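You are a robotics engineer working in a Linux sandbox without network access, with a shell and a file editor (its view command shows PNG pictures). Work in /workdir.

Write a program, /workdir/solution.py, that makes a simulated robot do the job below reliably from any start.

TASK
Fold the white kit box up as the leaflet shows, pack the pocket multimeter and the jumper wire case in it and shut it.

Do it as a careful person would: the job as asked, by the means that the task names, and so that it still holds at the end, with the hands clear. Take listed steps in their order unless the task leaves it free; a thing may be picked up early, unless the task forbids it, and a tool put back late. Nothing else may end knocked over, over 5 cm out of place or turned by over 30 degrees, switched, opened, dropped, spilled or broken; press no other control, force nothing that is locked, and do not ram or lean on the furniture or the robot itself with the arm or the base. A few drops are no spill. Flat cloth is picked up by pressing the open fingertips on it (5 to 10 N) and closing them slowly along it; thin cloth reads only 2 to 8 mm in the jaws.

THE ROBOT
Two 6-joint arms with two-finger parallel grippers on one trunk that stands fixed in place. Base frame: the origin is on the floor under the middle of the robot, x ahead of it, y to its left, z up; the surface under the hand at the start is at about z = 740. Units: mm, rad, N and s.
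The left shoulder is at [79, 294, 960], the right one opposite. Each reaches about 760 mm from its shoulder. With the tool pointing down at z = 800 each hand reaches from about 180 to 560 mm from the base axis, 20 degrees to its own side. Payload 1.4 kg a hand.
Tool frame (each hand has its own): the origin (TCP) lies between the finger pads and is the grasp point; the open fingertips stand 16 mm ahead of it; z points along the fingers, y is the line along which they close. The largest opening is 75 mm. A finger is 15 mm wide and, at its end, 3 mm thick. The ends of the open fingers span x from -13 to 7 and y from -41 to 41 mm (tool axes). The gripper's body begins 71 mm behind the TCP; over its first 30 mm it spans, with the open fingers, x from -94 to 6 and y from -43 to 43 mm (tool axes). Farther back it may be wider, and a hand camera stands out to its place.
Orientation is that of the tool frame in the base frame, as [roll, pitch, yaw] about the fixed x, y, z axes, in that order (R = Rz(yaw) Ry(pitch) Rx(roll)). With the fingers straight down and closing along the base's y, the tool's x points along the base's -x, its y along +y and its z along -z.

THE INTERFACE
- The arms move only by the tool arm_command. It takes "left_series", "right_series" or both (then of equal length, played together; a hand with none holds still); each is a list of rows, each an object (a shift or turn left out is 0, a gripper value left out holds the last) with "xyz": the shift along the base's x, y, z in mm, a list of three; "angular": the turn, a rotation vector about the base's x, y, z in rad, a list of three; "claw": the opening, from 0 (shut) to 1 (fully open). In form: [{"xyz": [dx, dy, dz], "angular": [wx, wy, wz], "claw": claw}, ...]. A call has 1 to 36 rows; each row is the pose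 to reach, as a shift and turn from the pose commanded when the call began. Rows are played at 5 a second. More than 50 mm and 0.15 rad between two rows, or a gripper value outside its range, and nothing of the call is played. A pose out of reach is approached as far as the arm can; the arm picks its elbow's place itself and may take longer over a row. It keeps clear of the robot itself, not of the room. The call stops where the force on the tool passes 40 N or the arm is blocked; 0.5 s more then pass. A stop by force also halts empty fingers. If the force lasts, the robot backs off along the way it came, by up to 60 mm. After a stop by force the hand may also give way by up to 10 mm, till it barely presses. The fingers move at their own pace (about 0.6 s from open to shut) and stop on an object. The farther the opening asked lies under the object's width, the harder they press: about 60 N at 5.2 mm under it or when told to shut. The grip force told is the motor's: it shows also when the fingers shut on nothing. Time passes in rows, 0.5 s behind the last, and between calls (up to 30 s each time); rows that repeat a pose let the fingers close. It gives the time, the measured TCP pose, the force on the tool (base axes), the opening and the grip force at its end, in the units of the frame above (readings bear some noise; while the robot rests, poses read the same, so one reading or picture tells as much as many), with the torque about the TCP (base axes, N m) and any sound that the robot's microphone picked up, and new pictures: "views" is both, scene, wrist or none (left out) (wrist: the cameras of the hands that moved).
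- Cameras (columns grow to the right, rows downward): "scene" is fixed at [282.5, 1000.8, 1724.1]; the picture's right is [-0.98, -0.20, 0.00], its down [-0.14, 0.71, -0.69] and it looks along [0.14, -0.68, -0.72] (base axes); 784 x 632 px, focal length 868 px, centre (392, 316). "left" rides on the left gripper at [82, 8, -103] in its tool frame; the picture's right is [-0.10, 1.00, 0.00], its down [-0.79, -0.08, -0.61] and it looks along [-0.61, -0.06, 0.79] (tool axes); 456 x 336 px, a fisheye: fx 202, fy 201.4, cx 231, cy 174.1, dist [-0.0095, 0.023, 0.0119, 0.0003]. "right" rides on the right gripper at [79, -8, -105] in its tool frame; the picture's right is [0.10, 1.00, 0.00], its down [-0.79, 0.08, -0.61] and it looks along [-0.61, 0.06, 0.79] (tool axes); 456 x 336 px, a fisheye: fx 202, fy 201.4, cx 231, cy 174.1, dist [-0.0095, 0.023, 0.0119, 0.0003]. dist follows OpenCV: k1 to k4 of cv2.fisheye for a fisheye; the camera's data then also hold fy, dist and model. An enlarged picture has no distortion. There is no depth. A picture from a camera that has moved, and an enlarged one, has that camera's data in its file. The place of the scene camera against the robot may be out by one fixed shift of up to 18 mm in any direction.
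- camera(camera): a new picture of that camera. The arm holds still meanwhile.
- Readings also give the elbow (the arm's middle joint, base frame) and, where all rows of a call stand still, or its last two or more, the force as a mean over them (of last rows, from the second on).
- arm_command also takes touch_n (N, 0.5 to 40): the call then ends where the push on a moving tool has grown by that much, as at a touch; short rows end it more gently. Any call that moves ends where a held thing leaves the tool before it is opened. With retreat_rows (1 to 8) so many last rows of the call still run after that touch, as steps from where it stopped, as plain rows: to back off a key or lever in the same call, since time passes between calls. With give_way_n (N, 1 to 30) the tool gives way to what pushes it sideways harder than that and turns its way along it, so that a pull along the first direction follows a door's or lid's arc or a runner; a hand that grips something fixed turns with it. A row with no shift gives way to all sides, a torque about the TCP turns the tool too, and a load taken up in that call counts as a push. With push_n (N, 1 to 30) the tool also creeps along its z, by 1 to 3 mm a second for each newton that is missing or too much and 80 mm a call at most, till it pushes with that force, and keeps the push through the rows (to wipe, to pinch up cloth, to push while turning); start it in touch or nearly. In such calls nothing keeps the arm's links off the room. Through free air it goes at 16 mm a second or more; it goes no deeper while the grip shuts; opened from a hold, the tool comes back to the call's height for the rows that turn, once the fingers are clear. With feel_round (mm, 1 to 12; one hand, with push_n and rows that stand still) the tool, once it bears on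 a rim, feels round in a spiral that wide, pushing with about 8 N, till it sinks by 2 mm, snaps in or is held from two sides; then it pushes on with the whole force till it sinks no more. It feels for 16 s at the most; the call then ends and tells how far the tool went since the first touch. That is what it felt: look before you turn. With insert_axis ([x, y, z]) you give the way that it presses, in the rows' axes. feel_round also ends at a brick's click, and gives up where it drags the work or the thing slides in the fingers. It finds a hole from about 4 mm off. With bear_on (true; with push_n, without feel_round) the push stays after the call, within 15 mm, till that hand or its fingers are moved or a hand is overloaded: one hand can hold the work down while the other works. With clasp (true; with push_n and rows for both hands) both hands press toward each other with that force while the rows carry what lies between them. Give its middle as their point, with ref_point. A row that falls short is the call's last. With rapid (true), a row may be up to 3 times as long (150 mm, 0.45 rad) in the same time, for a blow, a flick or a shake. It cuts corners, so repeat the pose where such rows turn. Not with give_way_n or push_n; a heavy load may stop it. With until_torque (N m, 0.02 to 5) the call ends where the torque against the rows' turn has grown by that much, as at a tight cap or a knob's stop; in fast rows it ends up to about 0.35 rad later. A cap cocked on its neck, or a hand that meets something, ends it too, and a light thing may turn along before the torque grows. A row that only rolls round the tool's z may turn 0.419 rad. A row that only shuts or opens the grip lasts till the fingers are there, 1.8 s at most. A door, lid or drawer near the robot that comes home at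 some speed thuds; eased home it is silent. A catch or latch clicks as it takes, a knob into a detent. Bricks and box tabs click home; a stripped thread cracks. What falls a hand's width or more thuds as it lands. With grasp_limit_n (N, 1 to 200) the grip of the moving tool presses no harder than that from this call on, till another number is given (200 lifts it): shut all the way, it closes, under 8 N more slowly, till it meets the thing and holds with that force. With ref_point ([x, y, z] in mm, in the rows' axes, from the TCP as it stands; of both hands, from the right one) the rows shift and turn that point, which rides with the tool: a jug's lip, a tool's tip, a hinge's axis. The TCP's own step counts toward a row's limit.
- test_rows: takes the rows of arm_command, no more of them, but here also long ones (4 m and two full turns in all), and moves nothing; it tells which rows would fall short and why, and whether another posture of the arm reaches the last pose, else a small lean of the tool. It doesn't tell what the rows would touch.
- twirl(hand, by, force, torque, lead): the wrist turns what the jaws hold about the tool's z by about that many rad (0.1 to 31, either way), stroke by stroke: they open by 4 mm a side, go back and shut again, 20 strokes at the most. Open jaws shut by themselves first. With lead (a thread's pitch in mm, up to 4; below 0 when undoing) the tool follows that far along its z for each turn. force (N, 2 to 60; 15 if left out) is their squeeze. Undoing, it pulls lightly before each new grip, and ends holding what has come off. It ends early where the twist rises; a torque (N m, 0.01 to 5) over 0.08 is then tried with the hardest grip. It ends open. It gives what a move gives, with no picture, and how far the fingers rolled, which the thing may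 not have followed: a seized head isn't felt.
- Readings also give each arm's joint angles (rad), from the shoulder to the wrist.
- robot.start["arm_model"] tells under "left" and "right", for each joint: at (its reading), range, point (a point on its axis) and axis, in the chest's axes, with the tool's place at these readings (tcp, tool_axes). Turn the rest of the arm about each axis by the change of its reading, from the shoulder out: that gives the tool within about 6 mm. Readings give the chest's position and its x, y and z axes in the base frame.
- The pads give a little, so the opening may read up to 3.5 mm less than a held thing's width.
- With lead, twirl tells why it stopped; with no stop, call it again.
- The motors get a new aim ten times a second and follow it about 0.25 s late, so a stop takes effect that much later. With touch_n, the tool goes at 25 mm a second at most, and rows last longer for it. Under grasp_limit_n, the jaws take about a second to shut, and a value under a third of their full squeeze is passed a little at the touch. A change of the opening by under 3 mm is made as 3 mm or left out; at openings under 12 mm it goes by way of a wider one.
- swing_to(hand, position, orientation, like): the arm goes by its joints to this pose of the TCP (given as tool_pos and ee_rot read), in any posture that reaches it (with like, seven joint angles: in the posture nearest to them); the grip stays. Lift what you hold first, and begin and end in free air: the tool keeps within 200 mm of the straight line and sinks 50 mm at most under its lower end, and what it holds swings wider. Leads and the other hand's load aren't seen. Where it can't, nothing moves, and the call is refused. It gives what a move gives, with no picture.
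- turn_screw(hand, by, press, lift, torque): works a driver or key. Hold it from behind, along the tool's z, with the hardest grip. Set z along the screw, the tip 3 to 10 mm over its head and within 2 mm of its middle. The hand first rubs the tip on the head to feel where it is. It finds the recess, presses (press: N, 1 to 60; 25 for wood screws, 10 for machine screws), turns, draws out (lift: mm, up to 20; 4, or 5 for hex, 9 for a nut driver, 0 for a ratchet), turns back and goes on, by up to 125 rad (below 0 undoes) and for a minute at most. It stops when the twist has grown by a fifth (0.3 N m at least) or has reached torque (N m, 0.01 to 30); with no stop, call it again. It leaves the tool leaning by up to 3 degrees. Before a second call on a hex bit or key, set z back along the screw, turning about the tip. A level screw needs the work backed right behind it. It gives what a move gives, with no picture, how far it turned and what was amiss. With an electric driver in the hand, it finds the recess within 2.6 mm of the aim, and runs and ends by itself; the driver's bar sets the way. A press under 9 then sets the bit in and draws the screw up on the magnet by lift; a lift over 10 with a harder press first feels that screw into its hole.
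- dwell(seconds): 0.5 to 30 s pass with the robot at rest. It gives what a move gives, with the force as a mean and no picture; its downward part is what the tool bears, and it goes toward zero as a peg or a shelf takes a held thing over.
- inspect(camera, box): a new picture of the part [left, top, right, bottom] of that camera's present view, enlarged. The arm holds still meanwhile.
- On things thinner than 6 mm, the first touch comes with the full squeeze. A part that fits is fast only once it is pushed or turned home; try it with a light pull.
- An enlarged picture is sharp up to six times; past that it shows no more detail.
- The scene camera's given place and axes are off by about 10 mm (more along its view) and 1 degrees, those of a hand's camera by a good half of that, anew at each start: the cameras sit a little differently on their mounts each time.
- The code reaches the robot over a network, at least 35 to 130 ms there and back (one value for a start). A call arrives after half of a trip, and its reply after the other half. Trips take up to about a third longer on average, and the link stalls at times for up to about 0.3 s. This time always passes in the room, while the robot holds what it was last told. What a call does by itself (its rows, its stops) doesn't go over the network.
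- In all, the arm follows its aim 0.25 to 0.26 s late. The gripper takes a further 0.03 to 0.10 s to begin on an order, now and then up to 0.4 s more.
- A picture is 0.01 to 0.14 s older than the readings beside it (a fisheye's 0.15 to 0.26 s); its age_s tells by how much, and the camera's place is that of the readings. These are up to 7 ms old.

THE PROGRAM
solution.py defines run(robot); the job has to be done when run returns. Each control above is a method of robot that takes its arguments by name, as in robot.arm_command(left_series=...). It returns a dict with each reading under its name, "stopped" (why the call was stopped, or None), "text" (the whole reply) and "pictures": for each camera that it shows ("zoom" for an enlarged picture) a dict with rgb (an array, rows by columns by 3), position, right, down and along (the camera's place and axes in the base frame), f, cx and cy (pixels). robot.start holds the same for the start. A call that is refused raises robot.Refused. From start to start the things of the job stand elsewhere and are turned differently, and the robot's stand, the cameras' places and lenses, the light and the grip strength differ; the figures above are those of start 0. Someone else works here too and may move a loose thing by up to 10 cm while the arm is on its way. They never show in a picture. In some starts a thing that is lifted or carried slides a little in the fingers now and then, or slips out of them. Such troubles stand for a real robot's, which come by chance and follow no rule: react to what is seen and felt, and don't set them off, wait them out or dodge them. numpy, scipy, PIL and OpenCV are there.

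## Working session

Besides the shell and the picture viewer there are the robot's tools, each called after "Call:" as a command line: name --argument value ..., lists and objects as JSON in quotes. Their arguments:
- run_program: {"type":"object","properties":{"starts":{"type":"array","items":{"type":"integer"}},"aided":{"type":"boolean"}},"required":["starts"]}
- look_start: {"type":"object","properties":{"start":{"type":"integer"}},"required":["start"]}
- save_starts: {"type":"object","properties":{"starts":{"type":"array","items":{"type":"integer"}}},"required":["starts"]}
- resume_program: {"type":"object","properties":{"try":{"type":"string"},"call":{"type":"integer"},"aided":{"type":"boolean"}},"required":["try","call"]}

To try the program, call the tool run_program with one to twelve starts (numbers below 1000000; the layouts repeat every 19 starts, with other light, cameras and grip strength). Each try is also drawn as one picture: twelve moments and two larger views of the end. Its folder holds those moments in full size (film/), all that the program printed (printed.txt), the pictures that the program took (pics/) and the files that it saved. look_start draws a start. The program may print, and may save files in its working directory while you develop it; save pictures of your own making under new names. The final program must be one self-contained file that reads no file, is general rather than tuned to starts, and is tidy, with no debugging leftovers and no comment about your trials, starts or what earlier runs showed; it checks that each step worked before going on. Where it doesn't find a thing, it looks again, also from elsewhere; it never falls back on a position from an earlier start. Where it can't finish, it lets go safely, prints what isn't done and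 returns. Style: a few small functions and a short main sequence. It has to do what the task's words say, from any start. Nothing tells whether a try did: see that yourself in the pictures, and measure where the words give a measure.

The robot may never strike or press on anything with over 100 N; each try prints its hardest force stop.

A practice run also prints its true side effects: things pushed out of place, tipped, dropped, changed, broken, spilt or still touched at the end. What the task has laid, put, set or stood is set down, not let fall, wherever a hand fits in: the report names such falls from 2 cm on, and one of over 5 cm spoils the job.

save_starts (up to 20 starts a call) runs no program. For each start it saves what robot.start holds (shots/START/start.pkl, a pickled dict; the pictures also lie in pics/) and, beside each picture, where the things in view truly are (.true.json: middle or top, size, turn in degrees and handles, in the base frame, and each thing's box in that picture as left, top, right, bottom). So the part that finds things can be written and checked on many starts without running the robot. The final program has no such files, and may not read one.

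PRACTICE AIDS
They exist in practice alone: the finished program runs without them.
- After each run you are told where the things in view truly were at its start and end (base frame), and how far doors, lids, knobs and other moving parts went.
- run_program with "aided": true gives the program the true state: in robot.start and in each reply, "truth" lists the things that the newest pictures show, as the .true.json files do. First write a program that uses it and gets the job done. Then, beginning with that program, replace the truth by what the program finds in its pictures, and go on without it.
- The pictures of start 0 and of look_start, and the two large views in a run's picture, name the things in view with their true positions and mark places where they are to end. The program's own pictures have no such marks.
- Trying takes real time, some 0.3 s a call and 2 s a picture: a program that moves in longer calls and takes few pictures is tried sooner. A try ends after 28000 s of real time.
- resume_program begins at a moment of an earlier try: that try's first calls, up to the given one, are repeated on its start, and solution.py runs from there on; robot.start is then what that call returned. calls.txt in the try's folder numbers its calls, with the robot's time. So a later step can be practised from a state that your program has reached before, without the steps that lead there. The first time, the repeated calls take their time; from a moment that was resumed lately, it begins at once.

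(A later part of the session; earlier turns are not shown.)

Call:
run_program --starts '[0,12,15,11,13]' --aided true

```text
start 0: the program ran to its end; ended at 206 s after 150 calls; force stops 0; side effects: none; picture: runs/090_start0/film.png
truly, at the start (base frame, mm): white kit box middle [355.0, 145.0, 741.0], turned 22.0 degrees; pocket multimeter middle [308.0, -149.0, 751.0], turned 38.0 degrees; white kit box inside top [354.0, 147.0, 743.0], turned 22.0 degrees; jumper wire case middle [461.0, -93.0, 749.0], turned -78.0 degrees; white kit box back wall middle [315.0, 243.0, 741.0], turned to -0.0 degrees (shut 90.0, open 0.0); white kit box left front ear middle [284.0, 0.0, 741.0], turned to -0.0 degrees (shut 90.0, open 0.0); white kit box right side middle [466.0, 191.0, 741.0], turned to 0.0 degrees (shut 90.0, open 0.0); white kit box right back ear middle [426.0, 288.0, 741.0], turned to 0.0 degrees (shut 90.0, open 0.0); white kit box left side middle [243.0, 100.0, 741.0], turned to 0.0 degrees (shut 90.0, open 0.0); white kit box inner wall middle [415.0, -1.0, 741.0], turned to 0.0 degrees (shut 90.0, open 0.0); white kit box left back ear middle [204.0, 197.0, 741.0], turned to 0.0 degrees (shut 90.0, open 0.0); white kit box front wall middle [395.0, 48.0, 741.0], turned to -0.0 degrees (shut 90.0, open 0.0); white kit box wall top middle [405.0, 23.0, 741.0], turned to -0.0 degrees (shut 90.0, open 0.0); white kit box lid middle [277.0, 335.0, 741.0], turned to -0.0 degrees (shut 90.0, open 0.0); white kit box right front ear middle [506.0, 92.0, 741.0], turned to -0.0 degrees (shut 90.0, open 0.0); white kit box right lid wing middle [377.0, 380.0, 741.0], turned to 0.0 degrees (shut 90.0, open 0.0)
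truly, at the end (base frame, mm): white kit box middle [356.0, 143.0, 742.0], turned 22.0 degrees; pocket multimeter middle [308.0, -149.0, 751.0], turned 38.0 degrees; white kit box inside top [355.0, 145.0, 743.0], turned 22.0 degrees; jumper wire case middle [461.0, -93.0, 749.0], turned -78.0 degrees; white kit box lid middle [278.0, 333.0, 742.0], turned to 0.0 degrees (shut 90.0, open 0.0); white kit box lid flap middle [241.0, 421.0, 744.0], turned to 8.6 degrees (shut 90.0, open 0.0); white kit box back wall middle [316.0, 241.0, 742.0], turned to -0.0 degrees (shut 90.0, open 0.0); white kit box right lid wing middle [378.0, 378.0, 742.0], turned to 0.2 degrees (shut 90.0, open 0.0); white kit box left lid wing middle [175.0, 294.0, 742.0], turned to 0.2 degrees (shut 90.0, open 0.0); white kit box right back ear middle [426.0, 286.0, 746.0], turned to 0.3 degrees (shut 90.0, open 0.0); white kit box left back ear middle [206.0, 195.0, 747.0], turned to -0.0 degrees (shut 90.0, open 0.0); white kit box right side middle [467.0, 189.0, 746.0], turned to 11.2 degrees (shut 90.0, open 0.0); white kit box left side middle [245.0, 98.0, 747.0], turned to 12.5 degrees (shut 90.0, open 0.0); white kit box front wall middle [396.0, 46.0, 742.0], turned to 0.0 degrees (shut 90.0, open 0.0); white kit box right front ear middle [507.0, 89.0, 746.0], turned to 0.1 degrees (shut 90.0, open 0.0); white kit box left front ear middle [286.0, -2.0, 747.0], turned to 0.0 degrees (shut 90.0, open 0.0)
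truly, parts that move: white kit box back wall turns from 90 (shut) to 0 (open) degrees: -0 at the start, -0.1 to 0.1 on the way, -0 at the end; white kit box left front ear turns from 90 (shut) to 0 (open) degrees: -0 at the start, -0 to 0.1 on the way, 0 at the end; white kit box right side turns from 90 (shut) to 0 (open) degrees: 0 at the start, 0 to 32.4 on the way, 11.2 at the end; white kit box right back ear turns from 90 (shut) to 0 (open) degrees: 0 at the start, 0 to 0.3 on the way, 0.3 at the end; white kit box left side turns from 90 (shut) to 0 (open) degrees: 0 at the start, 0 to 34.3 on the way, 12.5 at the end; white kit box inner wall turns from 90 (shut) to 0 (open) degrees: 0 at the start, 0 to 0 on the way, -0 at the end; white kit box left back ear turns from 90 (shut) to 0 (open) degrees: 0 at the start, 0 to 0 on the way, -0 at the end; white kit box front wall turns from 90 (shut) to 0 (open) degrees: -0 at the start, -0 to 0.1 on the way, 0 at the end

start 12: the program ran to its end; ended at 211 s after 144 calls; force stops 0; side effects: none; picture: runs/090_start12/film.png
truly, at the start (base frame, mm): white kit box middle [396.0, 5.0, 741.0], turned -17.0 degrees; pocket multimeter middle [362.0, -304.0, 751.0], turned 4.0 degrees; white kit box inside top [396.0, 7.0, 743.0], turned -17.0 degrees; jumper wire case middle [537.0, -260.0, 749.0], turned -156.0 degrees; white kit box left side middle [281.0, 40.0, 741.0], turned to 0.0 degrees (shut 90.0, open 0.0); white kit box left front ear middle [250.0, -62.0, 741.0], turned to -0.0 degrees (shut 90.0, open 0.0); white kit box inner wall middle [350.0, -147.0, 741.0], turned to 0.0 degrees (shut 90.0, open 0.0); white kit box left back ear middle [312.0, 140.0, 741.0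], turned to 0.0 degrees (shut 90.0, open 0.0); white kit box wall top middle [357.0, -121.0, 741.0], turned to -0.0 degrees (shut 90.0, open 0.0); white kit box front wall middle [365.0, -96.0, 741.0], turned to -0.0 degrees (shut 90.0, open 0.0); white kit box back wall middle [427.0, 106.0, 741.0], turned to -0.0 degrees (shut 90.0, open 0.0); white kit box right front ear middle [479.0, -133.0, 741.0], turned to -0.0 degrees (shut 90.0, open 0.0); white kit box left lid wing middle [352.0, 237.0, 741.0], turned to 0.0 degrees (shut 90.0, open 0.0); white kit box right side middle [511.0, -30.0, 741.0], turned to 0.0 degrees (shut 90.0, open 0.0); white kit box lid middle [456.0, 201.0, 741.0], turned to 0.0 degrees (shut 90.0, open 0.0); white kit box right back ear middle [541.0, 70.0, 741.0], turned to 0.0 degrees (shut 90.0, open 0.0)
truly, at the end (base frame, mm): white kit box middle [395.0, 6.0, 742.0], turned -17.0 degrees; pocket multimeter middle [362.0, -304.0, 751.0], turned 4.0 degrees; white kit box inside top [395.0, 7.0, 743.0], turned -17.0 degrees; jumper wire case middle [537.0, -260.0, 749.0], turned -156.0 degrees; white kit box lid middle [455.0, 202.0, 741.0], turned to 0.0 degrees (shut 90.0, open 0.0); white kit box lid flap middle [483.0, 293.0, 746.0], turned to 12.9 degrees (shut 90.0, open 0.0); white kit box back wall middle [425.0, 106.0, 742.0], turned to -0.0 degrees (shut 90.0, open 0.0); white kit box left lid wing middle [351.0, 237.0, 742.0], turned to 0.6 degrees (shut 90.0, open 0.0); white kit box right lid wing middle [561.0, 173.0, 742.0], turned to 0.2 degrees (shut 90.0, open 0.0); white kit box right back ear middle [540.0, 71.0, 746.0], turned to 0.0 degrees (shut 90.0, open 0.0); white kit box left back ear middle [311.0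, 141.0, 743.0], turned to 0.0 degrees (shut 90.0, open 0.0); leaflet middle [716.0, 73.0, 873.0], turned -87.0 degrees; white kit box right side middle [509.0, -29.0, 746.0], turned to 11.0 degrees (shut 90.0, open 0.0); white kit box left side middle [280.0, 41.0, 743.0], turned to 3.5 degrees (shut 90.0, open 0.0); white kit box front wall middle [364.0, -95.0, 742.0], turned to 0.0 degrees (shut 90.0, open 0.0); white kit box right front ear middle [477.0, -132.0, 746.0], turned to 0.0 degrees (shut 90.0, open 0.0)
truly, parts that move: white kit box left side turns from 90 (shut) to 0 (open) degrees: 0 at the start, 0 to 17.5 on the way, 3.5 at the end; white kit box left front ear turns from 90 (shut) to 0 (open) degrees: -0 at the start, -0 to 0.1 on the way, 0.1 at the end; white kit box inner wall turns from 90 (shut) to 0 (open) degrees: 0 at the start, 0 to 0 on the way, -0 at the end; white kit box left back ear turns from 90 (shut) to 0 (open) degrees: 0 at the start, 0 to 0 on the way, 0 at the end; white kit box wall top turns from 90 (shut) to 0 (open) degrees: -0 at the start, -0 to -0 on the way, -0 at the end; white kit box front wall turns from 90 (shut) to 0 (open) degrees: -0 at the start, -0 to 0.1 on the way, 0 at the end; white kit box back wall turns from 90 (shut) to 0 (open) degrees: -0 at the start, -0.1 to 0.1 on the way, -0 at the end; white kit box right front ear turns from 90 (shut) to 0 (open) degrees: -0 at the start, -0 to -0 on the way, 0 at the end

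start 15: the program ran to its end; ended at 260 s after 170 calls; force stops 0; side effects: none; picture: runs/090_start15/film.png
truly, at the start (base frame, mm): white kit box middle [408.0, 105.0, 741.0], turned 5.0 degrees; pocket multimeter middle [339.0, -268.0, 751.0], turned -165.0 degrees; white kit box inside top [408.0, 107.0, 743.0], turned 5.0 degrees; jumper wire case middle [467.0, -211.0, 749.0], turned 131.0 degrees; white kit box inner wall middle [421.0, -53.0, 741.0], turned to 0.0 degrees (shut 90.0, open 0.0); white kit box wall top middle [419.0, -26.0, 741.0], turned to -0.0 degrees (shut 90.0, open 0.0); white kit box left front ear middle [297.0, -12.0, 741.0], turned to -0.0 degrees (shut 90.0, open 0.0); white kit box lid flap middle [383.0, 405.0, 741.0], turned to 0.0 degrees (shut 90.0, open 0.0); white kit box front wall middle [417.0, 0.0, 741.0], turned to -0.0 degrees (shut 90.0, open 0.0); white kit box left lid wing middle [281.0, 304.0, 741.0], turned to 0.0 degrees (shut 90.0, open 0.0); white kit box lid middle [391.0, 310.0, 741.0], turned to 0.0 degrees (shut 90.0, open 0.0); white kit box right front ear middle [537.0, 8.0, 741.0], turned to -0.0 degrees (shut 90.0, open 0.0); white kit box left back ear middle [280.0, 200.0, 741.0], turned to 0.0 degrees (shut 90.0, open 0.0); white kit box left side middle [288.0, 95.0, 741.0], turned to 0.0 degrees (shut 90.0, open 0.0); white kit box right lid wing middle [501.0, 322.0, 741.0], turned to 0.0 degrees (shut 90.0, open 0.0); white kit box back wall middle [399.0, 210.0, 741.0], turned to -0.0 degrees (shut 90.0, open 0.0)
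truly, at the end (base frame, mm): white kit box middle [410.0, 108.0, 742.0], turned 5.0 degrees; pocket multimeter middle [339.0, -268.0, 751.0], turned -165.0 degrees; white kit box inside top [410.0, 110.0, 743.0], turned 5.0 degrees; jumper wire case middle [467.0, -211.0, 749.0], turned 131.0 degrees; white kit box lid middle [393.0, 313.0, 741.0], turned to 0.0 degrees (shut 90.0, open 0.0); white kit box lid flap middle [385.0, 408.0, 746.0], turned to 14.8 degrees (shut 90.0, open 0.0); white kit box back wall middle [401.0, 213.0, 742.0], turned to -0.1 degrees (shut 90.0, open 0.0); white kit box left lid wing middle [283.0, 307.0, 742.0], turned to 0.4 degrees (shut 90.0, open 0.0); white kit box right lid wing middle [502.0, 325.0, 745.0], turned to 10.0 degrees (shut 90.0, open 0.0); white kit box left back ear middle [282.0, 203.0, 746.0], turned to 0.0 degrees (shut 90.0, open 0.0); white kit box right back ear middle [521.0, 223.0, 742.0], turned to 0.2 degrees (shut 90.0, open 0.0); white kit box left side middle [290.0, 99.0, 746.0], turned to 11.4 degrees (shut 90.0, open 0.0); white kit box right side middle [530.0, 118.0, 742.0], turned to 0.2 degrees (shut 90.0, open 0.0); white kit box front wall middle [418.0, 3.0, 742.0], turned to 0.0 degrees (shut 90.0, open 0.0); leaflet middle [732.0, 170.0, 873.0], turned -79.0 degrees; white kit box left front ear middle [299.0, -8.0, 746.0], turned to -0.0 degrees (shut 90.0, open 0.0)
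truly, parts that move: white kit box inner wall turns from 90 (shut) to 0 (open) degrees: 0 at the start, 0 to 0 on the way, -0 at the end; white kit box wall top turns from 90 (shut) to 0 (open) degrees: -0 at the start, -0 to -0 on the way, -0 at the end; white kit box left front ear turns from 90 (shut) to 0 (open) degrees: -0 at the start, -0 to -0 on the way, -0 at the end; white kit box lid flap turns from 90 (shut) to 0 (open) degrees: 0 at the start, 0 to 37.2 on the way, 14.8 at the end; white kit box front wall turns from 90 (shut) to 0 (open) degrees: -0 at the start, -0 to 0.1 on the way, 0 at the end; white kit box left lid wing turns from 90 (shut) to 0 (open) degrees: 0 at the start, 0 to 11.9 on the way, 0.4 at the end; white kit box lid turns from 90 (shut) to 0 (open) degrees: 0 at the start, -0.1 to 0.1 on the way, 0 at the end; white kit box right front ear turns from 90 (shut) to 0 (open) degrees: -0 at the start, -0 to 0.2 on the way, 0.2 at the end

start 11: the program ran to its end; ended at 178 s after 109 calls; force stops 1, the hardest at 40 N; side effects: none; picture: runs/090_start11/film.png
truly, at the start (base frame, mm): white kit box middle [464.0, 100.0, 741.0], turned 12.0 degrees; pocket multimeter middle [320.0, -214.0, 751.0], turned 155.0 degrees; white kit box inside top [464.0, 102.0, 743.0], turned 12.0 degrees; jumper wire case middle [519.0, -261.0, 749.0], turned -142.0 degrees; white kit box left back ear middle [326.0, 178.0, 741.0], turned to 0.0 degrees (shut 90.0, open 0.0); white kit box left side middle [347.0, 76.0, 741.0], turned to 0.0 degrees (shut 90.0, open 0.0); white kit box left lid wing middle [314.0, 282.0, 741.0], turned to 0.0 degrees (shut 90.0, open 0.0); white kit box back wall middle [443.0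, 203.0, 741.0], turned to -0.0 degrees (shut 90.0, open 0.0); white kit box left front ear middle [368.0, -30.0, 741.0], turned to -0.0 degrees (shut 90.0, open 0.0); white kit box lid middle [423.0, 301.0, 741.0], turned to 0.0 degrees (shut 90.0, open 0.0); white kit box front wall middle [485.0, -3.0, 741.0], turned to -0.0 degrees (shut 90.0, open 0.0); white kit box wall top middle [491.0, -30.0, 741.0], turned to -0.0 degrees (shut 90.0, open 0.0); white kit box right back ear middle [561.0, 227.0, 741.0], turned to 0.0 degrees (shut 90.0, open 0.0); white kit box inner wall middle [496.0, -55.0, 741.0], turned to 0.0 degrees (shut 90.0, open 0.0); white kit box right side middle [582.0, 124.0, 741.0], turned to 0.0 degrees (shut 90.0, open 0.0); white kit box lid flap middle [403.0, 394.0, 741.0], turned to 0.0 degrees (shut 90.0, open 0.0)
truly, at the end (base frame, mm): white kit box middle [467.0, 103.0, 742.0], turned 12.0 degrees; pocket multimeter middle [320.0, -214.0, 751.0], turned 155.0 degrees; white kit box inside top [467.0, 104.0, 743.0], turned 12.0 degrees; jumper wire case middle [519.0, -261.0, 749.0], turned -142.0 degrees; white kit box lid middle [425.0, 304.0, 741.0], turned to 0.0 degrees (shut 90.0, open 0.0); white kit box back wall middle [445.0, 206.0, 742.0], turned to -0.0 degrees (shut 90.0, open 0.0); white kit box lid flap middle [406.0, 397.0, 742.0], turned to 0.3 degrees (shut 90.0, open 0.0); white kit box left lid wing middle [317.0, 284.0, 745.0], turned to 10.2 degrees (shut 90.0, open 0.0); white kit box right lid wing middle [532.0, 329.0, 742.0], turned to 0.1 degrees (shut 90.0, open 0.0); white kit box left back ear middle [328.0, 181.0, 742.0], turned to 0.1 degrees (shut 90.0, open 0.0); white kit box right back ear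 middle [563.0, 229.0, 742.0], turned to 0.0 degrees (shut 90.0, open 0.0); white kit box left side middle [349.0, 78.0, 742.0], turned to 0.1 degrees (shut 90.0, open 0.0); white kit box right side middle [585.0, 127.0, 742.0], turned to 0.0 degrees (shut 90.0, open 0.0); leaflet middle [730.0, 139.0, 873.0], turned -86.0 degrees; white kit box front wall middle [488.0, -1.0, 742.0], turned to 0.2 degrees (shut 90.0, open 0.0); white kit box left front ear middle [371.0, -27.0, 742.0], turned to 0.2 degrees (shut 90.0, open 0.0)
truly, parts that move: white kit box left back ear turns from 90 (shut) to 0 (open) degrees: 0 at the start, 0 to 0.1 on the way, 0.1 at the end; white kit box left side turns from 90 (shut) to 0 (open) degrees: 0 at the start, 0 to 1.2 on the way, 0.1 at the end; white kit box left lid wing turns from 90 (shut) to 0 (open) degrees: 0 at the start, 0 to 27.6 on the way, 10.2 at the end; white kit box back wall turns from 90 (shut) to 0 (open) degrees: -0 at the start, -0.2 to 0.1 on the way, -0 at the end; white kit box left front ear turns from 90 (shut) to 0 (open) degrees: -0 at the start, -0 to 0.3 on the way, 0.2 at the end; white kit box lid turns from 90 (shut) to 0 (open) degrees: 0 at the start, -0.1 to 0.2 on the way, 0 at the end; white kit box front wall turns from 90 (shut) to 0 (open) degrees: -0 at the start, -0 to 0.3 on the way, 0.2 at the end; white kit box wall top turns from 90 (shut) to 0 (open) degrees: -0 at the start, -0 to -0 on the way, -0 at the end

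start 13: the program ran to its end; ended at 222 s after 154 calls; force stops 0; side effects: none; picture: runs/090_start13/film.png
truly, at the start (base frame, mm): white kit box middle [428.0, 15.0, 741.0], turned -30.0 degrees; pocket multimeter middle [447.0, -311.0, 751.0], turned 134.0 degrees; white kit box inside top [429.0, 17.0, 743.0], turned -30.0 degrees; jumper wire case middle [578.0, -216.0, 749.0], turned 90.0 degrees; white kit box left side middle [324.0, 75.0, 741.0], turned to 0.0 degrees (shut 90.0, open 0.0); white kit box left front ear middle [270.0, -18.0, 741.0], turned to -0.0 degrees (shut 90.0, open 0.0); white kit box left back ear middle [376.0, 166.0, 741.0], turned to 0.0 degrees (shut 90.0, open 0.0); white kit box front wall middle [375.0, -76.0, 741.0], turned to -0.0 degrees (shut 90.0, open 0.0); white kit box wall top middle [362.0, -99.0, 741.0], turned to -0.0 degrees (shut 90.0, open 0.0); white kit box inner wall middle [349.0, -122.0, 741.0], turned to 0.0 degrees (shut 90.0, open 0.0); white kit box back wall middle [480.0, 107.0, 741.0], turned to -0.0 degrees (shut 90.0, open 0.0); white kit box left lid wing middle [436.0, 251.0, 741.0], turned to 0.0 degrees (shut 90.0, open 0.0); white kit box right side middle [532.0, -44.0, 741.0], turned to 0.0 degrees (shut 90.0, open 0.0); white kit box right front ear middle [479.0, -138.0, 741.0], turned to -0.0 degrees (shut 90.0, open 0.0); white kit box lid middle [530.0, 193.0, 741.0], turned to 0.0 degrees (shut 90.0, open 0.0); white kit box right back ear middle [584.0, 46.0, 741.0], turned to 0.0 degrees (shut 90.0, open 0.0)
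truly, at the end (base frame, mm): white kit box middle [425.0, 17.0, 742.0], turned -30.0 degrees; pocket multimeter middle [447.0, -311.0, 751.0], turned 134.0 degrees; white kit box inside top [426.0, 18.0, 743.0], turned -30.0 degrees; jumper wire case middle [578.0, -216.0, 749.0], turned 90.0 degrees; white kit box lid middle [527.0, 195.0, 741.0], turned to 0.0 degrees (shut 90.0, open 0.0); white kit box back wall middle [478.0, 108.0, 742.0], turned to -0.0 degrees (shut 90.0, open 0.0); white kit box lid flap middle [575.0, 278.0, 744.0], turned to 8.2 degrees (shut 90.0, open 0.0); white kit box right lid wing middle [624.0, 143.0, 742.0], turned to 0.2 degrees (shut 90.0, open 0.0); white kit box left lid wing middle [433.0, 253.0, 742.0], turned to 2.9 degrees (shut 90.0, open 0.0); white kit box right back ear middle [581.0, 48.0, 745.0], turned to 0.0 degrees (shut 90.0, open 0.0); white kit box left back ear middle [374.0, 167.0, 746.0], turned to 0.0 degrees (shut 90.0, open 0.0); leaflet middle [785.0, 212.0, 873.0], turned -88.0 degrees; white kit box right side middle [529.0, -43.0, 745.0], turned to 9.0 degrees (shut 90.0, open 0.0); white kit box left side middle [321.0, 77.0, 746.0], turned to 12.0 degrees (shut 90.0, open 0.0); white kit box front wall middle [373.0, -74.0, 742.0], turned to 0.3 degrees (shut 90.0, open 0.0); white kit box right front ear middle [475.0, -136.0, 745.0], turned to 0.0 degrees (shut 90.0, open 0.0)
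truly, parts that move: white kit box left side turns from 90 (shut) to 0 (open) degrees: 0 at the start, 0 to 35.1 on the way, 12 at the end; white kit box left front ear turns from 90 (shut) to 0 (open) degrees: -0 at the start, -0 to -0 on the way, 0 at the end; white kit box left back ear turns from 90 (shut) to 0 (open) degrees: 0 at the start, 0 to 0 on the way, 0 at the end; white kit box front wall turns from 90 (shut) to 0 (open) degrees: -0 at the start, -0 to 0.3 on the way, 0.3 at the end; white kit box wall top turns from 90 (shut) to 0 (open) degrees: -0 at the start, -0 to -0 on the way, 0 at the end; white kit box inner wall turns from 90 (shut) to 0 (open) degrees: 0 at the start, 0 to 0 on the way, 0 at the end; white kit box back wall turns from 90 (shut) to 0 (open) degrees: -0 at the start, -0.3 to 0.1 on the way, -0 at the end; white kit box left lid wing turns from 90 (shut) to 0 (open) degrees: 0 at the start, 0 to 15.7 on the way, 2.9 at the end
```

```bash
cd /workdir; grep -h "^T \|^F \|^STOP" runs/090_*/log.txt | cut -c1-170
```

```text
T ls l 0 1 (25, 15, 6) 67 65(10) 64(14) 64(18) 64(22) 63(27) 62(31) 61(34)
T rs l 0 -1 (25, 15, 6) 60 59(10) 58(13) 58(17) 58(21) 58(24) 57(28) 55(32)
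T rlw l 0 -1 (22, 6, 0) 54 43(10) 11(0)
F no room to raise the left lid wing
T lfp l 0 -1 (22, 6, 8) 63 56(12) 56(16) 53(20) 52(24) 52(28) 31(9) 0(9)
STOP 84.0 row 7 (left hand): the force on the tool passed its limit at 40  [] 7/16 q [ 40  49 102  37  79 -38] dq [-1  7  2  0 -8 -1] gap 65 F [ 0 -1  1]
T ls l 0 1 (22, 6, 0) 72 64(1) 0(0)
F no room to raise the right side
F no room to raise the right lid wing
T llw l 0 -1 (25, 15, 6) 51 50(12) 50(16) 50(20) 50(24) 49(28) 23(10)
T lfp l 0 -1 (22, 10, 0) 55 55(11) 54(6) 10(0)
T ls r 0 -1 (22, 6, 8) 73 66(10) 66(14) 66(18) 20(3)
STOP 124.2 row 5 (right hand): the arm was blocked (hand on something outsi [] 5/5 q [ 38  53  98  26  93 -39] dq [ 2  7  5 11 -9  4] gap 139 F [3 2 0]
T rs r -12 1 (25, 15, 6) 63 60(9) 60(13) 60(17) 59(21) 58(25) 57(29) 33(11)
F no room to raise the right lid wing
T llw l 0 -1 (22, 6, 0) 58 53(11) 35(1) 0(1)
T lfp l 0 -1 (22, 10, 6) 56 55(11) 55(15) 55(19) 53(24) 52(28) 52(33) 49(35)
T ls r 0 -1 (22, 10, 6) 73 66(10) 66(14) 66(18) 65(22) 65(26) 64(30) 63(35)
T rs r -12 1 (22, 6, 8) 71 64(9) 64(13) 61(17) 57(20) 51(22) 51(25) 51(29)
F no room to raise the right lid wing
T llw l 0 1 (22, 10, 0) 54 54(12) 53(16) 39(3) 0(3)
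T lfp l 12 -1 (22, 6, 0) 64 51(10) 46(14) 41(17) 36(19) 36(22) 36(24) 36(27)
T ls r 12 -1 (25, 15, 6) 62 61(10) 61(14) 60(18) 60(22) 59(26) 59(29) 58(33)
T rs l 0 -1 (22, 6, 0) 68 63(11) 48(0) 22(0)
STOP 167.4 row 5 (left hand): the arm was blocked (hand on something outsid [] 5/5 q [  5  42 119  22  90 -73] dq [ 0  5  5 14 -6  3] gap 133 F [0 1 2]
STOP 175.9 row 33 (left hand): the arm was blocked (hand on something outsi [] 33/33 q [  5  40 122  18  90 -73] dq [ 0  4  4 15 -6  3] gap 123 F [0 0 0]
T rlw l 0 -1 (22, 10, 6) 50 49(12) 49(15) 49(19) 48(23) 48(27) 31(10) 1(10)
T llw l 0 -1 (22, 6, 8) 50 50(12) 29(0) 0(0)
T lfp l 0 -1 (25, 15, 6) 55 55(11) 55(16) 54(20) 54(25) 53(29) 52(34) 50(37)
```

```bash
cd /workdir; grep -v "^ " runs/089_start9/log.txt | cut -c1-220 | head -20; echo; grep -v "^ " runs/089_start8/log.txt | cut -c1-200 | head -60
```

```text
travel left -20.0 joints
STOP 126.1  [' short by 20.0 mm and 0.052 rad)'] 4/4 q [52 50 33 94 88 48] dq [  1   7 -10   8  -2   2] gap 20 F [-1  2 -2]
STOP 128.5  [' short by 19.0 mm and 0.052 rad)'] 5/5 q [52 50 33 94 88 48] dq [  1   7 -11   8  -2   2] gap 19 F [-2  2 -1]
STOP 130.9  [' short by 20.0 mm and 0.052 rad)'] 5/5 q [52 50 33 94 88 48] dq [  2   7 -10   8  -2   2] gap 22 F [-2  2 -1]
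PRINT Stopped, as the left hand is held up. Not done: finding the things, folding the box up, packing it, shutting it
travel left 2.6 joints

[49.0] #10 survey 228/245s1 230/245s0 191/201s2 244/258s2 134/143s1 185/190s1 187/198s2 190/219s1 216/248s1 112/129s1 164/187s2 > 373,165,-31.4 | d-5,2,0.3 
[111.3] #12 nip right side 154/163s1 154/163s1 > rs=17 371,166,-32.0 | d-7,2,0.9 
[154.3] #14 nip right side 151/163s2 150/163s1 > rs=22 367,170,-32.4 | d-7,2,0.5 
[212.8] #16 bend right side 185/198s3 184/199s1 > rs=93 rfe=-32 rbe=-33 364,172,-31.5 | d-6,1,0.4 
[253.5] #20 aside jumper wire case  > 364,172,-31.5 | d-6,1,0.4 
[286.5] #24 aside pocket multimeter  > 364,172,-31.5 | d-6,1,0.4 
[313.7] #26 carried 178/186s1 178/186s1 > 380,54,-2.8 | d-6,3,0.4 
[354.1] #28 nip left side 231/245s1 232/246s1 > ls=7 381,55,-2.4 | d-7,2,0.1 ls=5
travel right 3.2 joints
[385.5] #30 nip left side 230/246s1 231/246s1 > ls=12 382,56,-2.4 | d-7,2,0.2 
STOP 399.5 row 4 (right hand): the force on the tool passed its limit at 40 [] 4/18 q [ 62  60  83  47  85 -22] dq [ 0  8  3 -3 -7  0] gap 74 F [0 1 0]
travel right 2.0 joints
[430.1] #32 nip left side 234/250s2 236/250s1 > 386,55,-1.8 | d-6,3,0.0 
STOP 472.5  ['; short by 0.0 mm and 0.087 rad)'] 1/2 q [ 53  78  49  71  72 -37] dq [  0   7   2 -14   2  -3] gap 83 F [0 1 1]
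STOP 474.6  ['); short by 16.0 mm and 0.0 rad)'] 4/4 q [ 53  67  43  92  69 -34] dq [ 0  0 -4  4  0  0] gap 18 F [0 1 0]
STOP 477.0  ['); short by 16.0 mm and 0.0 rad)'] 5/5 q [ 53  67  43  92  69 -34] dq [ 0 -1 -4  4  0  0] gap 20 F [-2 -2  0]
STOP 479.4  ['); short by 15.0 mm and 0.0 rad)'] 5/5 q [ 53  67  43  92  69 -34] dq [ 0  0 -4  4  0  0] gap 18 F [-1 -2 -1]
PRINT Trying again, as the right hand is held up.
STOP 482.1  ['r); short by 9.0 mm and 0.0 rad)'] 1/6 q [ 53  69  42  92  69 -34] dq [ 0  1 -4  3  0  0] gap 11 F [-1  1  0]
travel right 0.3 joints
[485.7] #34 nip left side 234/249s2 237/249s1 > ls=13 390,57,-1.5 | d-6,3,0.2 
PRINT Trying again, as the jaws missed the card.
[535.5] #36 bend left side 177/196s1 187/198s1 > 390,57,-1.8 | d-5,2,0.4 
[585.3] #38 bend left side 204/216s5 201/216s1 > ls=96 lfe=-44 lbe=-43 391,57,-1.9 | d-6,2,0.3 
[640.5] #40 fold_ear right front ear 179/204s2 183/204s1 > rfe=89 390,58,-1.7 | d-6,2,0.1 
plan fold the left front ear right 27.0 -75.0 1 55 90 0.8 joints
travel right 0.8 joints
STOP 652.5  ['); short by 12.0 mm and 0.0 rad)'] 3/4 q [ 33  22 128  32  72 119] dq [ 1  2  1 -3  0  2] gap 13 F [-2 -1  0]
STOP 654.5  ['); short by 12.0 mm and 0.0 rad)'] 3/4 q [ 33  22 128  32  72 119] dq [ 1  2  1 -3  0  1] gap 14 F [0 0 1]
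STOP 656.4  ['); short by 12.0 mm and 0.0 rad)'] 3/4 q [ 33  22 128  32  72 119] dq [ 1  2  1 -3  0  1] gap 13 F [ 0 -1  1]
PRINT Trying again, as the right hand is held up.
[671.6] #42 fold_ear left front ear 213/230s1 212/229s1 > 389,59,-1.5 | d-6,1,-0.1 
plan fold the left front ear right 27.0 -75.0 1 55 90 0.9 joints
travel right 0.9 joints
STOP 689.4  ['); short by 12.0 mm and 0.0 rad)'] 3/4 q [ 34  22 128  31  72 119] dq [ 1  2  1 -3  0  2] gap 14 F [0 0 1]
STOP 691.4  ['); short by 13.0 mm and 0.0 rad)'] 3/4 q [ 34  22 128  31  72 119] dq [ 1  2  1 -3  0  2] gap 14 F [-1  0  1]
STOP 693.3  ['); short by 13.0 mm and 0.0 rad)'] 3/4 q [ 34  22 128  31  72 119] dq [ 1  2  1 -3  0  1] gap 13 F [0 0 0]
PRINT Trying again, as the right hand is held up.
[708.5] #44 fold_ear left front ear 214/233s1 215/233s1 > 389,59,-1.4 | d-6,1,-0.1 
plan fold the left front ear right 27.0 -75.0 1 55 90 1.9 joints
travel right 1.9 joints
STOP 725.8  ['r); short by 9.0 mm and 0.0 rad)'] 3/4 q [ 33  23 127  32  72 119] dq [ 1  2  1 -3  0  1] gap 11 F [0 0 0]
STOP 727.8  ['); short by 11.0 mm and 0.0 rad)'] 3/4 q [ 33  23 127  32  72 119] dq [ 1  2  1 -3  0  1] gap 13 F [0 0 0]
STOP 730.0  [' short by 13.0 mm and 0.017 rad)'] 4/4 q [ 34  25 128  29  72 120] dq [ 1  2  1 -3  0  2] gap 14 F [0 0 0]
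PRINT Trying again, as the right hand is held up.
[744.9] #46 fold_ear left front ear 218/233s1 218/233s1 > 390,59,-1.4 | d-6,1,-0.2 
plan fold the left front ear right 27.0 -75.0 1 55 90 0.8 joints
travel right 0.8 joints
STOP 762.2  ['); short by 12.0 mm and 0.0 rad)'] 3/4 q [ 34  23 128  32  72 119] dq [ 1  2  1 -3  0  2] gap 14 F [ 1 -1  0]
STOP 764.3  ['); short by 12.0 mm and 0.0 rad)'] 3/4 q [ 34  23 128  32  72 119] dq [ 1  2  1 -3  0  2] gap 14 F [0 0 1]
STOP 766.3  ['); short by 12.0 mm and 0.0 rad)'] 3/4 q [ 34  23 128  32  72 119] dq [ 1  2  1 -3  0  1] gap 13 F [-1 -1  0]
PRINT Trying again, as the right hand is held up.
[781.1] #48 fold_ear left front ear 217/235s1 216/234s1 > 389,60,-1.4 | d-5,1,-0.2 
plan fold the left front ear right 27.0 -75.0 1 55 90 1.2 joints
travel right 1.2 joints
STOP 798.2  ['); short by 12.0 mm and 0.0 rad)'] 3/4 q [ 34  22 128  32  72 119] dq [ 1  2  1 -3  0  2] gap 13 F [ 1 -1  0]
STOP 800.1  ['); short by 12.0 mm and 0.0 rad)'] 3/4 q [ 34  22 128  32  72 119] dq [ 1  2  1 -3  0  2] gap 14 F [0 0 0]
STOP 802.1  ['); short by 13.0 mm and 0.0 rad)'] 3/4 q [ 34  22 128  32  72 119] dq [ 1  2  1 -3  0  2] gap 14 F [0 0 0]
PRINT Trying again, as the right hand is held up.
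[816.8] #50 fold_ear left front ear 215/234s1 216/234s0 > 389,60,-1.4 | d-5,1,-0.2 
```

```bash
cd /workdir; grep "^ \(mount\|box\|leaf\|item\)" runs/089_start9/log.txt | cut -c1-150 | head -24; for s in 0 1 2 5 6 8 12 16; do echo $s $(grep " peak " runs/089_start$s/log.txt | head -2 | grep -o " [lr] \|[lr]s=[0-9]*" | tr -d '\n') $(grep "bend . *[a-z]* side" runs/089_start$s/log.txt | grep -o "> .*" | grep -o "[lr]s=[0-9]* [lr]fe=-[0-9]*" | tr '\n' ' '); done
```

```text
 mount left 3.9 [-0.9 -0.2 -0.3  1.1  1.  -2.1]
 mount right 3.4 [-1.7  0.5 -0.8  0.9  0.1  0.3]
 box [411. -35. -33.] 0.22
 leaflet [675. 133.   6.] 0.5
 item jumper wire case [ 630. -167.   84.] 0.4
 item pocket multimeter [ 453. -341.  -58.] 0.7
 mount left 3.8 [-0.6 -0.3 -0.2  1.1  1.1 -2.1]
 mount right 3.6 [-1.7  0.4 -1.1  0.9  0.1  0.3]
 box [417. -23. -29.] 0.56
 leaflet [231. -74. -28.] 0.0
0 l rs=157 l ls=153 rs=92 rfe=-30 ls=91 lfe=-19
1 l rs=153 l ls=161 rs=90 rfe=-20 ls=94 lfe=-34
2 l rs=160 l ls=161 rs=93 rfe=-33 ls=96 lfe=-44
5 l rs=150 l ls=161 rs=89 rfe=-14 ls=96 lfe=-44
6 l rs=153 l ls=146 rs=90 rfe=-21 ls=87 lfe=-8
8 l rs=158 l ls=161 rs=93 rfe=-32 ls=96 lfe=-44
12 r rs=160 l ls=152 rs=96 rfe=-43 ls=90 lfe=-18
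16 r rs=159 l ls=157 rs=94 rfe=-33 ls=92 lfe=-21
```

```bash
cd /workdir; awk '/nip wall top/{n=NR} {a[NR]=$0} END{for(i=n;i<=NR;i++)print a[i]}' runs/089_start1/log.txt | grep -v "^ plan\|^ look" | sed 's/ e\[[^]]*\]\[[^]]*\]//; s/ t\(\[[^]]*\]\)\? |/ |/; s/rbe=-[0-9]* //; s/lbe=-[0-9]* //' | cut -c1-170 | head -64
```

```text
[730.0] #42 nip wall top 163/188s1 161/188s1 > wt=10 iw=13 375,53,2.7 | d0,2,0.1 wt=6 iw=45
 [748.5]  pinched r [ -7.9 -131.8 35.3][ -7.9 -134.1 35.1] w2.3 F[1 0 0] t 
 [758.6] peak r [ -6.9 -76.6 83.6][ -6.9 -78.9 84. ] w2.3 F[-1 -5 -2] | d1,3,0.2 z746.0 fw=80 wt=6 iw=12 bw=3
[769.8] #44 raise_front front wall 202/239s1 205/239s1 > fw=42 iw=20 374,55,2.7 | d1,1,0.0 wt=6
 [783.3] over r [-46.3 -50.1 34.7][-46.2 -98.2 34.3] w48.1 F[-1 -1 5] | d3,3,0.3 fw=89 wt=27 iw=94
STOP 789.8  ['; short by 7.0 mm and 0.017 rad)'] 5/5 q [ 48  36 117  20 104  41] dq [ 0  6  3  2 -1 -1] gap 69 F [-3  0 19]
STOP 792.3  ['; short by 7.0 mm and 0.017 rad)'] 6/6 q [ 48  36 117  20 104  41] dq [ 0  6  3  2 -1 -1] gap 69 F [-4  0 20]
STOP 794.9  ['; short by 7.0 mm and 0.017 rad)'] 6/6 q [ 48  36 117  20 104  41] dq [ 0  6  3  2 -1 -1] gap 69 F [-3  0 19]
PRINT Trying again, as the right hand is held up.
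[808.4] #46 lock_front front wall 185/220s4 193/220s2 > fw=49 wt=44 iw=49 362,48,1.9 | d-4,-8,-0.2 fw=89 wt=32 iw=70
PRINT Trying again, as the box is not where it was.
[831.7] #48 lock_front front wall 100/212s3 182/221s1 183/221s1 > iw=51 359,47,1.8 | d-1,-1,-0.3 wt=32 iw=70
 [852.6] over r [ 40.5 -71.2 44.5][ 40.3 -111.7 46.5] w40.5 F[ 0 -4 11] | d1,2,0.3 rfe=109 lfe=106 fw=44 wt=40 iw=86
 [859.1] squeezed r [ 39.8 -76. 40.4][ 39.8 -76. 40.4] w0.0 F[-1 -1 28] | d1,2,0.3 rfe=99 lfe=95 fw=41 wt=40 iw=87
PRINT Trying again, as the inner wall did not come down.
[872.9] #50 lock_front front wall 187/222s1 188/222s0 > fw=45 wt=47 357,43,1.7 | d1,4,-0.1 fw=41 wt=33 iw=70
 [893.9] over r [ 40.8 -62.6 43.4][ 40.7 -102.5 44.1] w39.9 F[ 0 -3 10] | d2,4,0.1 ls=92 rfe=122 wt=38 iw=85
 [900.6] squeezed r [ 41.3 -69.6 40.5][ 41.3 -69.6 40.5] w0.0 F[-1 -1 27] | d2,4,0.1 ls=92 rfe=105 wt=37 iw=86
PRINT Trying again, as the inner wall did not come down.
[913.9] #52 lock_front front wall 192/219s1 186/219s0 > fw=52 357,43,1.8 | d1,3,-0.1 fw=55 wt=33 iw=70
[939.1] #54 carried 199/205s1 199/205s1 > lfe=93 wt=42 iw=58 374,53,2.0 | d-3,3,0.4 lfe=89 fw=50 wt=32 iw=69
PRINT Trying again, as the box is not where it was.
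[964.8] #56 lock_front front wall 96/197s2 180/221s1 178/221s0 > 373,52,2.4 | d-1,5,-0.0 lfe=89 fw=50 wt=32 iw=69
PRINT Stopped, as the front wall is not in its place. Not done: folding the box up, packing it, shutting it
```

```bash
cd /workdir; cat > lk.sh <<'E'
#!/bin/bash
# lk.sh RUN FROM_PATTERN N : details from the last line that matches
awk -v p="$2" '$0~p{n=NR} {a[NR]=$0} END{for(i=n;i<=NR;i++)print a[i]}' runs/$1/log.txt | grep -v "^ plan\|^ look" | sed 's/ e\[[^]]*\]\[[^]]*\]//; s/ t\(\[[^]]*\]\)\? |/ |/; s/rbe=-[0-9]* //; s/lbe=-[0-9]* //; s/\[ /[/g; s/ [0-9]*\/[0-9]*s[0-9]*//g' | cut -c1-${4:-150} | head -$3
E
chmod +x lk.sh; ./lk.sh 089_start5 "raise_front" 52; for s in 0 2 6 12 16; do echo; ./lk.sh 089_start$s "raise_front" 200 | awk '{print} /lock_front/{exit}' | grep -v " push " | cut -c1-140; done; grep -h "too near\|keeps clear\|reach" runs/089_start1/*.txt | grep -v ^STOP | head -3 | cut -c1-400
```

```text
[797.0] #44 raise_front front wall > fw=43 wt=9 iw=18 385,60,0.7 | d7,-1,0.1 rfe=88 lfe=88
 [811.0] over r [-45.5 -49.8 32.9][-45.4 -97.9 32.4] w48.1 F[1 -1 4] | d6,1,0.2 fw=90 wt=31 iw=94
 [817.3] squeezed r [-48.1 -71.3 14.7][-48.1 -79.5 14.6] w8.2 F[-3 1 21] | d7,1,0.2 fw=91 wt=58 iw=121
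 [829.3] propped l [-9. -62.8 -2.8][-6.3 -69.8 7.3] w12.6 F[0 3 22] | d6,0,0.6 
 [844.5] press r [-9.8 -71.6 42.3][-9.8 -71.6 42.3] w0.0 F[0 0 24] | d5,-1,0.5 ls=92 wt=70 iw=109
 [845.9] push l [-10.8 -63.2 -3. ][-7.4 -72.2 10.1] w16.2 F[-1 2 19] | d5,-1,0.5 ls=92 wt=70 iw=110
 [847.4] push l [-10.4 -61.6 -2.7][-6.2 -72.6 13.6] w20.1 F[0 3 20] | d5,-1,0.5 ls=92 wt=70 iw=110
 [848.7] push l [-10.4 -62. -2.9][-7.3 -70.1 8.9] w14.6 F[0 2 19] | d5,-1,0.5 ls=92 wt=70 iw=108
 [850.2] push l [-9.9 -60.3 -2.7][-5.1 -73.1 16.6] w23.6 F[1 4 19] | d5,-1,0.5 ls=92 wt=70 iw=110
 [851.7] push l [-9.7 -60.7 -2.7][-7. -67.4 7.2] w12.2 F[0 5 20] | d5,-1,0.4 ls=92 wt=70 iw=108
 [859.3] press r [-9. -70.1 40.7][-9. -70.1 40.7] w0.0 F[1 1 26] | d5,-1,0.5 ls=92 fw=89 wt=74 iw=97
 [860.6] push l [-10. -59.8 -2.7][-6.5 -68.8 10.5] w16.3 F[0 3 19] | d5,-1,0.5 ls=92 fw=89 wt=74 iw=98
 [862.1] push l [-8.8 -59.3 -2.2][-4.5 -70.1 14.1] w20.1 F[0 4 19] | d5,-1,0.5 ls=92 fw=89 wt=74 iw=98
 [863.6] push l [-9.2 -59.6 -2.5][-6. -67.6 9.3] w14.6 F[0 6 21] | d5,-1,0.5 ls=92 fw=89 wt=74 iw=98
 [865.1] push l [-8.4 -58. -2.3][-3.4 -70.7 16.9] w23.6 F[0 5 22] | d5,-2,0.4 ls=92 fw=89 wt=74 iw=98
 [866.5] push l [-7.7 -58.8 -1.9][-5. -65.6 7.9] w12.2 F[0 5 20] | d5,-2,0.4 ls=92 fw=89 wt=74 iw=98
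 [874.4] press r [-11.3 -76.7 40.7][-11.3 -76.7 40.7] w0.0 F[0 1 25] | d5,-2,0.5 ls=92 fw=88 wt=76 iw=90
 [875.7] push l [-7.9 -59. -2.1][-4.3 -68.2 11.5] w16.8 F[-1 6 22] | d5,-2,0.5 ls=92 fw=89 wt=78 iw=91
 [877.0] push l [-8.3 -58.6 -2.4][-4. -69.2 13.7] w19.7 F[-1 6 22] | d5,-2,0.5 ls=92 fw=89 wt=78 iw=91
 [878.3] push l [-8. -59.1 -2.1][-4.8 -67.1 9.6] w14.5 F[-1 5 20] | d5,-2,0.5 ls=92 fw=89 wt=78 iw=91
 [879.7] push l [-7.9 -57.5 -2.5][-2.7 -70.6 17.5] w24.5 F[0 6 20] | d5,-2,0.5 ls=92 fw=89 wt=78 iw=91
 [881.4] push l [-7.4 -58.3 -1.8][-4.6 -65.4 8.6] w12.9 F[-1 5 20] | d5,-2,0.4 ls=92 fw=89 wt=78 iw=91
 [890.3] press r [-10.8 -67.5 37.8][-10.8 -67.5 37.8] w0.0 F[-1 0 28] | d5,-3,0.5 ls=92 fw=89 wt=84 iw=81
 [891.8] push l [-8.5 -57.9 -2.5][-4.9 -66.9 10.9] w16.5 F[0 6 20] | d5,-3,0.5 ls=92 fw=89 wt=84 iw=81
 [893.2] push l [-7.2 -57.9 -1.9][-2.9 -68.5 14. ] w19.6 F[0 6 22] | d5,-2,0.5 ls=92 fw=88 wt=84 iw=81
 [894.5] push l [-7.6 -58.4 -2.1][-4.5 -66.3 9.4] w14.3 F[-1 6 20] | d5,-3,0.5 ls=92 fw=89 wt=84 iw=81
 [895.8] push l [-7.6 -56.8 -2.5][-2.4 -69.9 17.3] w24.3 F[0 5 20] | d5,-3,0.5 ls=92 fw=88 wt=84 iw=81
 [897.3] push l [-6.8 -57.7 -2.1][-4. -64.8 8.3] w12.9 F[0 6 21] | d5,-3,0.5 ls=92 fw=89 wt=84 iw=81
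 [907.3] press r [-12.2 -72.5 34.8][-12.2 -72.5 34.8] w0.0 F[2 2 28] | d5,-3,0.5 ls=92 fw=89 wt=89 iw=73
 [908.8] push l [-6.7 -58. -2.2][-3.1 -66.9 10.9] w16.3 F[-1 7 22] | d5,-3,0.5 ls=92 fw=89 wt=89 iw=73
 [910.3] push l [-6.6 -57.4 -2.1][-2.2 -68.5 14.4] w20.4 F[-1 6 20] | d5,-3,0.5 ls=92 fw=89 wt=89 iw=73
 [911.6] push l [-6.5 -57.6 -1.9][-3.2 -65.9 10.1] w15.0 F[-1 6 21] | d5,-3,0.5 ls=92 fw=89 wt=89 iw=73
 [913.1] push l [-7.5 -56.2 -2.5][-2.3 -69.3 17.3] w24.3 F[1 7 21] | d5,-4,0.4 ls=92 fw=89 wt=89 iw=73
 [914.6] push l [-7.3 -56.9 -2.4][-4.4 -64. 8. ] w12.9 F[0 6 20] | d5,-4,0.4 ls=92 fw=88 wt=90 iw=73
 [924.6] press r [-10.2 -79.2 39.1][-10.2 -79.2 39.1] w0.0 F[-2 1 24] | d5,-4,0.4 ls=92 fw=89 wt=92 iw=68
 [926.1] push l [-7.1 -57.3 -2.7][-3.5 -66.3 10.7] w16.5 F[0 6 23] | d5,-4,0.4 ls=92 fw=89 wt=92 iw=68
 [927.4] push l [-6.5 -57. -2.5][-2. -68.2 14.4] w20.7 F[1 7 19] | d5,-4,0.4 ls=92 fw=89 wt=92 iw=68
 [928.9] push l [-6.2 -57.4 -2.1][-3.1 -65.3 9.7] w14.5 F[0 5 21] | d5,-4,0.4 ls=92 fw=89 wt=92 iw=68
 [930.4] push l [-6.1 -56.7 -2.2][-0.8 -69.9 18. ] w24.7 F[0 6 21] | d5,-4,0.4 ls=92 fw=89 wt=92 iw=68
 [931.9] push l [-5.8 -57.4 -2. ][-3.1 -64.1 7.9] w12.2 F[0 7 21] | d5,-4,0.4 ls=92 fw=89 wt=92 iw=68
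[946.1] #48 lock_front front wall > rs=89 fw=50 wt=52 iw=53 385,53,0.5 | d5,-4,-0.1 rfe=88 lfe=88 iw=68
 [968.3] over r [40.3 -53.1 39.2][40.4 -93.7 38.7] w40.6 F[-1 -2 9] | d7,-1,0.8 rs=92 rfe=100 lfe=89 fw=71 wt=42 iw=80
 [974.2] squeezed r [39.7 -65.1 38.1][39.8 -83.6 37.1] w18.5 F[1 -1 28] | d7,-0,0.9 rs=92 rfe=100 fw=84 wt=3 iw=119
PRINT Trying again, as the inner wall did not come down.
[987.8] #50 lock_front front wall > wt=43 iw=50 385,46,0.4 | d6,-2,0.0 rfe=88 lfe=89 wt=25 iw=74
 [1009.4] over r [38.7 -71.7 44.5][38.8 -112.7 46.6] w41.1 F[0 -4 13] | d6,-1,0.4 rfe=108 lfe=104 fw=42 wt=40 iw=86
 [1015.3] squeezed r [38.5 -75.6 40. ][38.5 -75.6 40. ] w0.0 F[-2 -1 26] | d6,-1,0.4 rfe=98 fw=39 wt=39 iw=88
PRINT Trying again, as the inner wall did not come down.
[1028.9] #52 lock_front front wall > fw=46 wt=46 385,44,0.5 | d6,1,-0.0 rfe=88 wt=25 iw=74
 [1050.3] over r [42.4 -58.3 42.9][42.5 -100.5 43.1] w42.2 F[-3 -5 10] | d6,0,0.3 rs=92 rfe=131 lfe=89 fw=61 wt=27 iw=95
 [1056.2] squeezed r [41.2 -130.2 -3.7][41.2 -130.2 -3.7] w0.0 F[3 -6 15] | d6,0,0.4 rfe=86 lfe=88 fw=-0 wt=16 iw=100
PRINT Trying again, as the inner wall did not come down.

[842.6] #52 raise_front front wall > fw=41 wt=23 iw=3 373,59,-2.4 | d4,1,0.1 rfe=88 lfe=87 wt=8 iw=17
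 [855.4] over r [39.5 -52.6 29.9][39.5 -100.2 30.2] w47.6 F[1 0 4] | d2,1,0.3 fw=89 wt=29 iw=102
 [861.7] squeezed r [39.5 -74.6 9.6][39.5 -82.8 9.7] w8.2 F[2 3 18] | d2,1,0.3 fw=91 wt=57 iw=122
 [872.5] propped l [-51. -63.9 -1.1][-51. -71.6 9.3] w12.9 F[0 2 18] | d2,2,0.7 wt=58
TEXT heard: click, click
 [886.9] press r [-9.6 -73. 40.8][-9.6 -73. 40.8] w0.0 F[0 0 24] | d2,1,0.5 rs=90 wt=82 iw=98
[900.2] #56 lock_front front wall > fw=89 wt=78 iw=101 375,58,-2.3 | d2,1,0.1 

[793.1] #44 raise_front front wall > fw=44 wt=22 iw=2 385,62,0.2 | d1,-1,0.4 rfe=88 wt=10 iw=15
 [806.3] over r [39.4 -53.9 25.8][40. -101.9 25.9] w48.0 F[-2 -2 3] | d-0,-1,0.7 fw=90 wt=90 iw=43
 [812.3] squeezed r [39.6 -74.1 11.3][39.7 -82.7 11.2] w8.6 F[3 3 18] | d-0,-1,0.7 fw=90 wt=70 iw=110
 [824.4] propped l [-51.5 -58.8 -1.7][-48.2 -67.7 7.4] w13.1 F[0 4 21] | d0,2,1.0 wt=70 iw=110
TEXT heard: click, click
 [840.4] press r [-53.6 -73.5 40.8][-53.6 -73.5 40.8] w0.0 F[-1 2 23] | d0,2,0.5 fw=90 wt=91 iw=89
[854.3] #48 lock_front front wall > fw=89 wt=78 iw=101 387,60,-0.0 | d-1,0,0.6 wt=90 iw=89

[868.7] #54 raise_front front wall > fw=42 iw=19 375,59,-1.5 | d7,-1,-0.3 ls=86 fw=45 wt=2
PRINT Trying again, as the box is not where it was.
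[884.2] #56 lock_front front wall > wt=6 iw=22 375,61,-1.5 | d7,-2,-0.4 fw=45 wt=2

[698.7] #42 raise_front front wall > fw=43 wt=10 iw=18 377,56,-1.9 | d-3,-1,0.0 rfe=88 wt=8
 [711.7] over r [39.5 -51.2 30.3][39.5 -99.3 30. ] w48.1 F[4 3 4] | d-4,-0,0.3 fw=90 wt=31 iw=99
 [717.5] squeezed r [39.2 -74.8 10. ][39.2 -83. 10. ] w8.2 F[1 2 17] | d-4,-0,0.3 fw=91 wt=57 iw=122
 [728.7] propped l [-50.8 -62.7 -1.7][-50.9 -70.1 8.4] w12.5 F[-1 1 20] | d-4,-0,0.6 fw=91 wt=58
 [743.5] press r [-8.3 -74.4 43.9][-8.3 -74.4 43.9] w0.0 F[-2 -2 25] | d-4,-1,0.2 wt=70 iw=108
TEXT heard: click, click
[762.5] #46 lock_front front wall > fw=90 wt=78 iw=101 379,56,-1.9 | d-4,-1,0.1 

[709.8] #40 raise_front front wall > fw=41 wt=25 iw=3 376,56,-1.3 | d5,-1,-0.5 fw=44 wt=3 iw=22
 [723.2] over r [39.2 -53.2 30.2][39.3 -101.4 30.2] w48.2 F[1 1 4] | d3,-1,-0.2 fw=85 wt=15 iw=117
 [729.2] squeezed r [39.3 -73.9 9.8][39.2 -82.1 9.9] w8.2 F[-3 -2 17] | d3,-1,-0.2 fw=91 wt=58 iw=122
 [740.5] propped l [-52.8 -64.2 -0.9][-52.8 -71.7 9.3] w12.7 F[2 2 20] | d4,-1,0.3 
 [755.6] press r [-9.4 -72.5 43.1][-9.4 -72.5 43.1] w0.0 F[1 1 25] | d3,-3,-0.2 wt=70 iw=108
TEXT heard: click, click
[772.6] #44 lock_front front wall > fw=90 wt=78 iw=101 378,56,-1.3 | d3,-1,-0.4 
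```

```bash
cd /workdir; grep -n " 84[4-9]\.\| 85[01]\." runs/089_start5/calls.txt | cut -c1-110 | head -14; ls runs/089_start5/pics | wc -l; ls runs/089_start5/pics | grep png | awk -F_ '$1>425 && $1<460' | tr '\n' ' '; head -3 runs/089_start5/calls.txt | cut -c1-200
```

```text
411:411 844.5 s arm_command
412:412 844.5 s camera
413:413 845.9 s arm_command
414:414 846.0 s camera
415:415 847.4 s arm_command
416:416 847.5 s camera
417:417 848.7 s arm_command
418:418 848.8 s camera
419:419 850.2 s arm_command
420:420 850.3 s camera
421:421 851.7 s arm_command
422:422 851.8 s camera
258
427_right.png 433_right.png 436_right.png 439_right.png 443_right.png 447_left.png 452_left.png 457_right.png 1 2.2 s arm_command
2 5.2 s arm_command
3 6.3 s dwell
```

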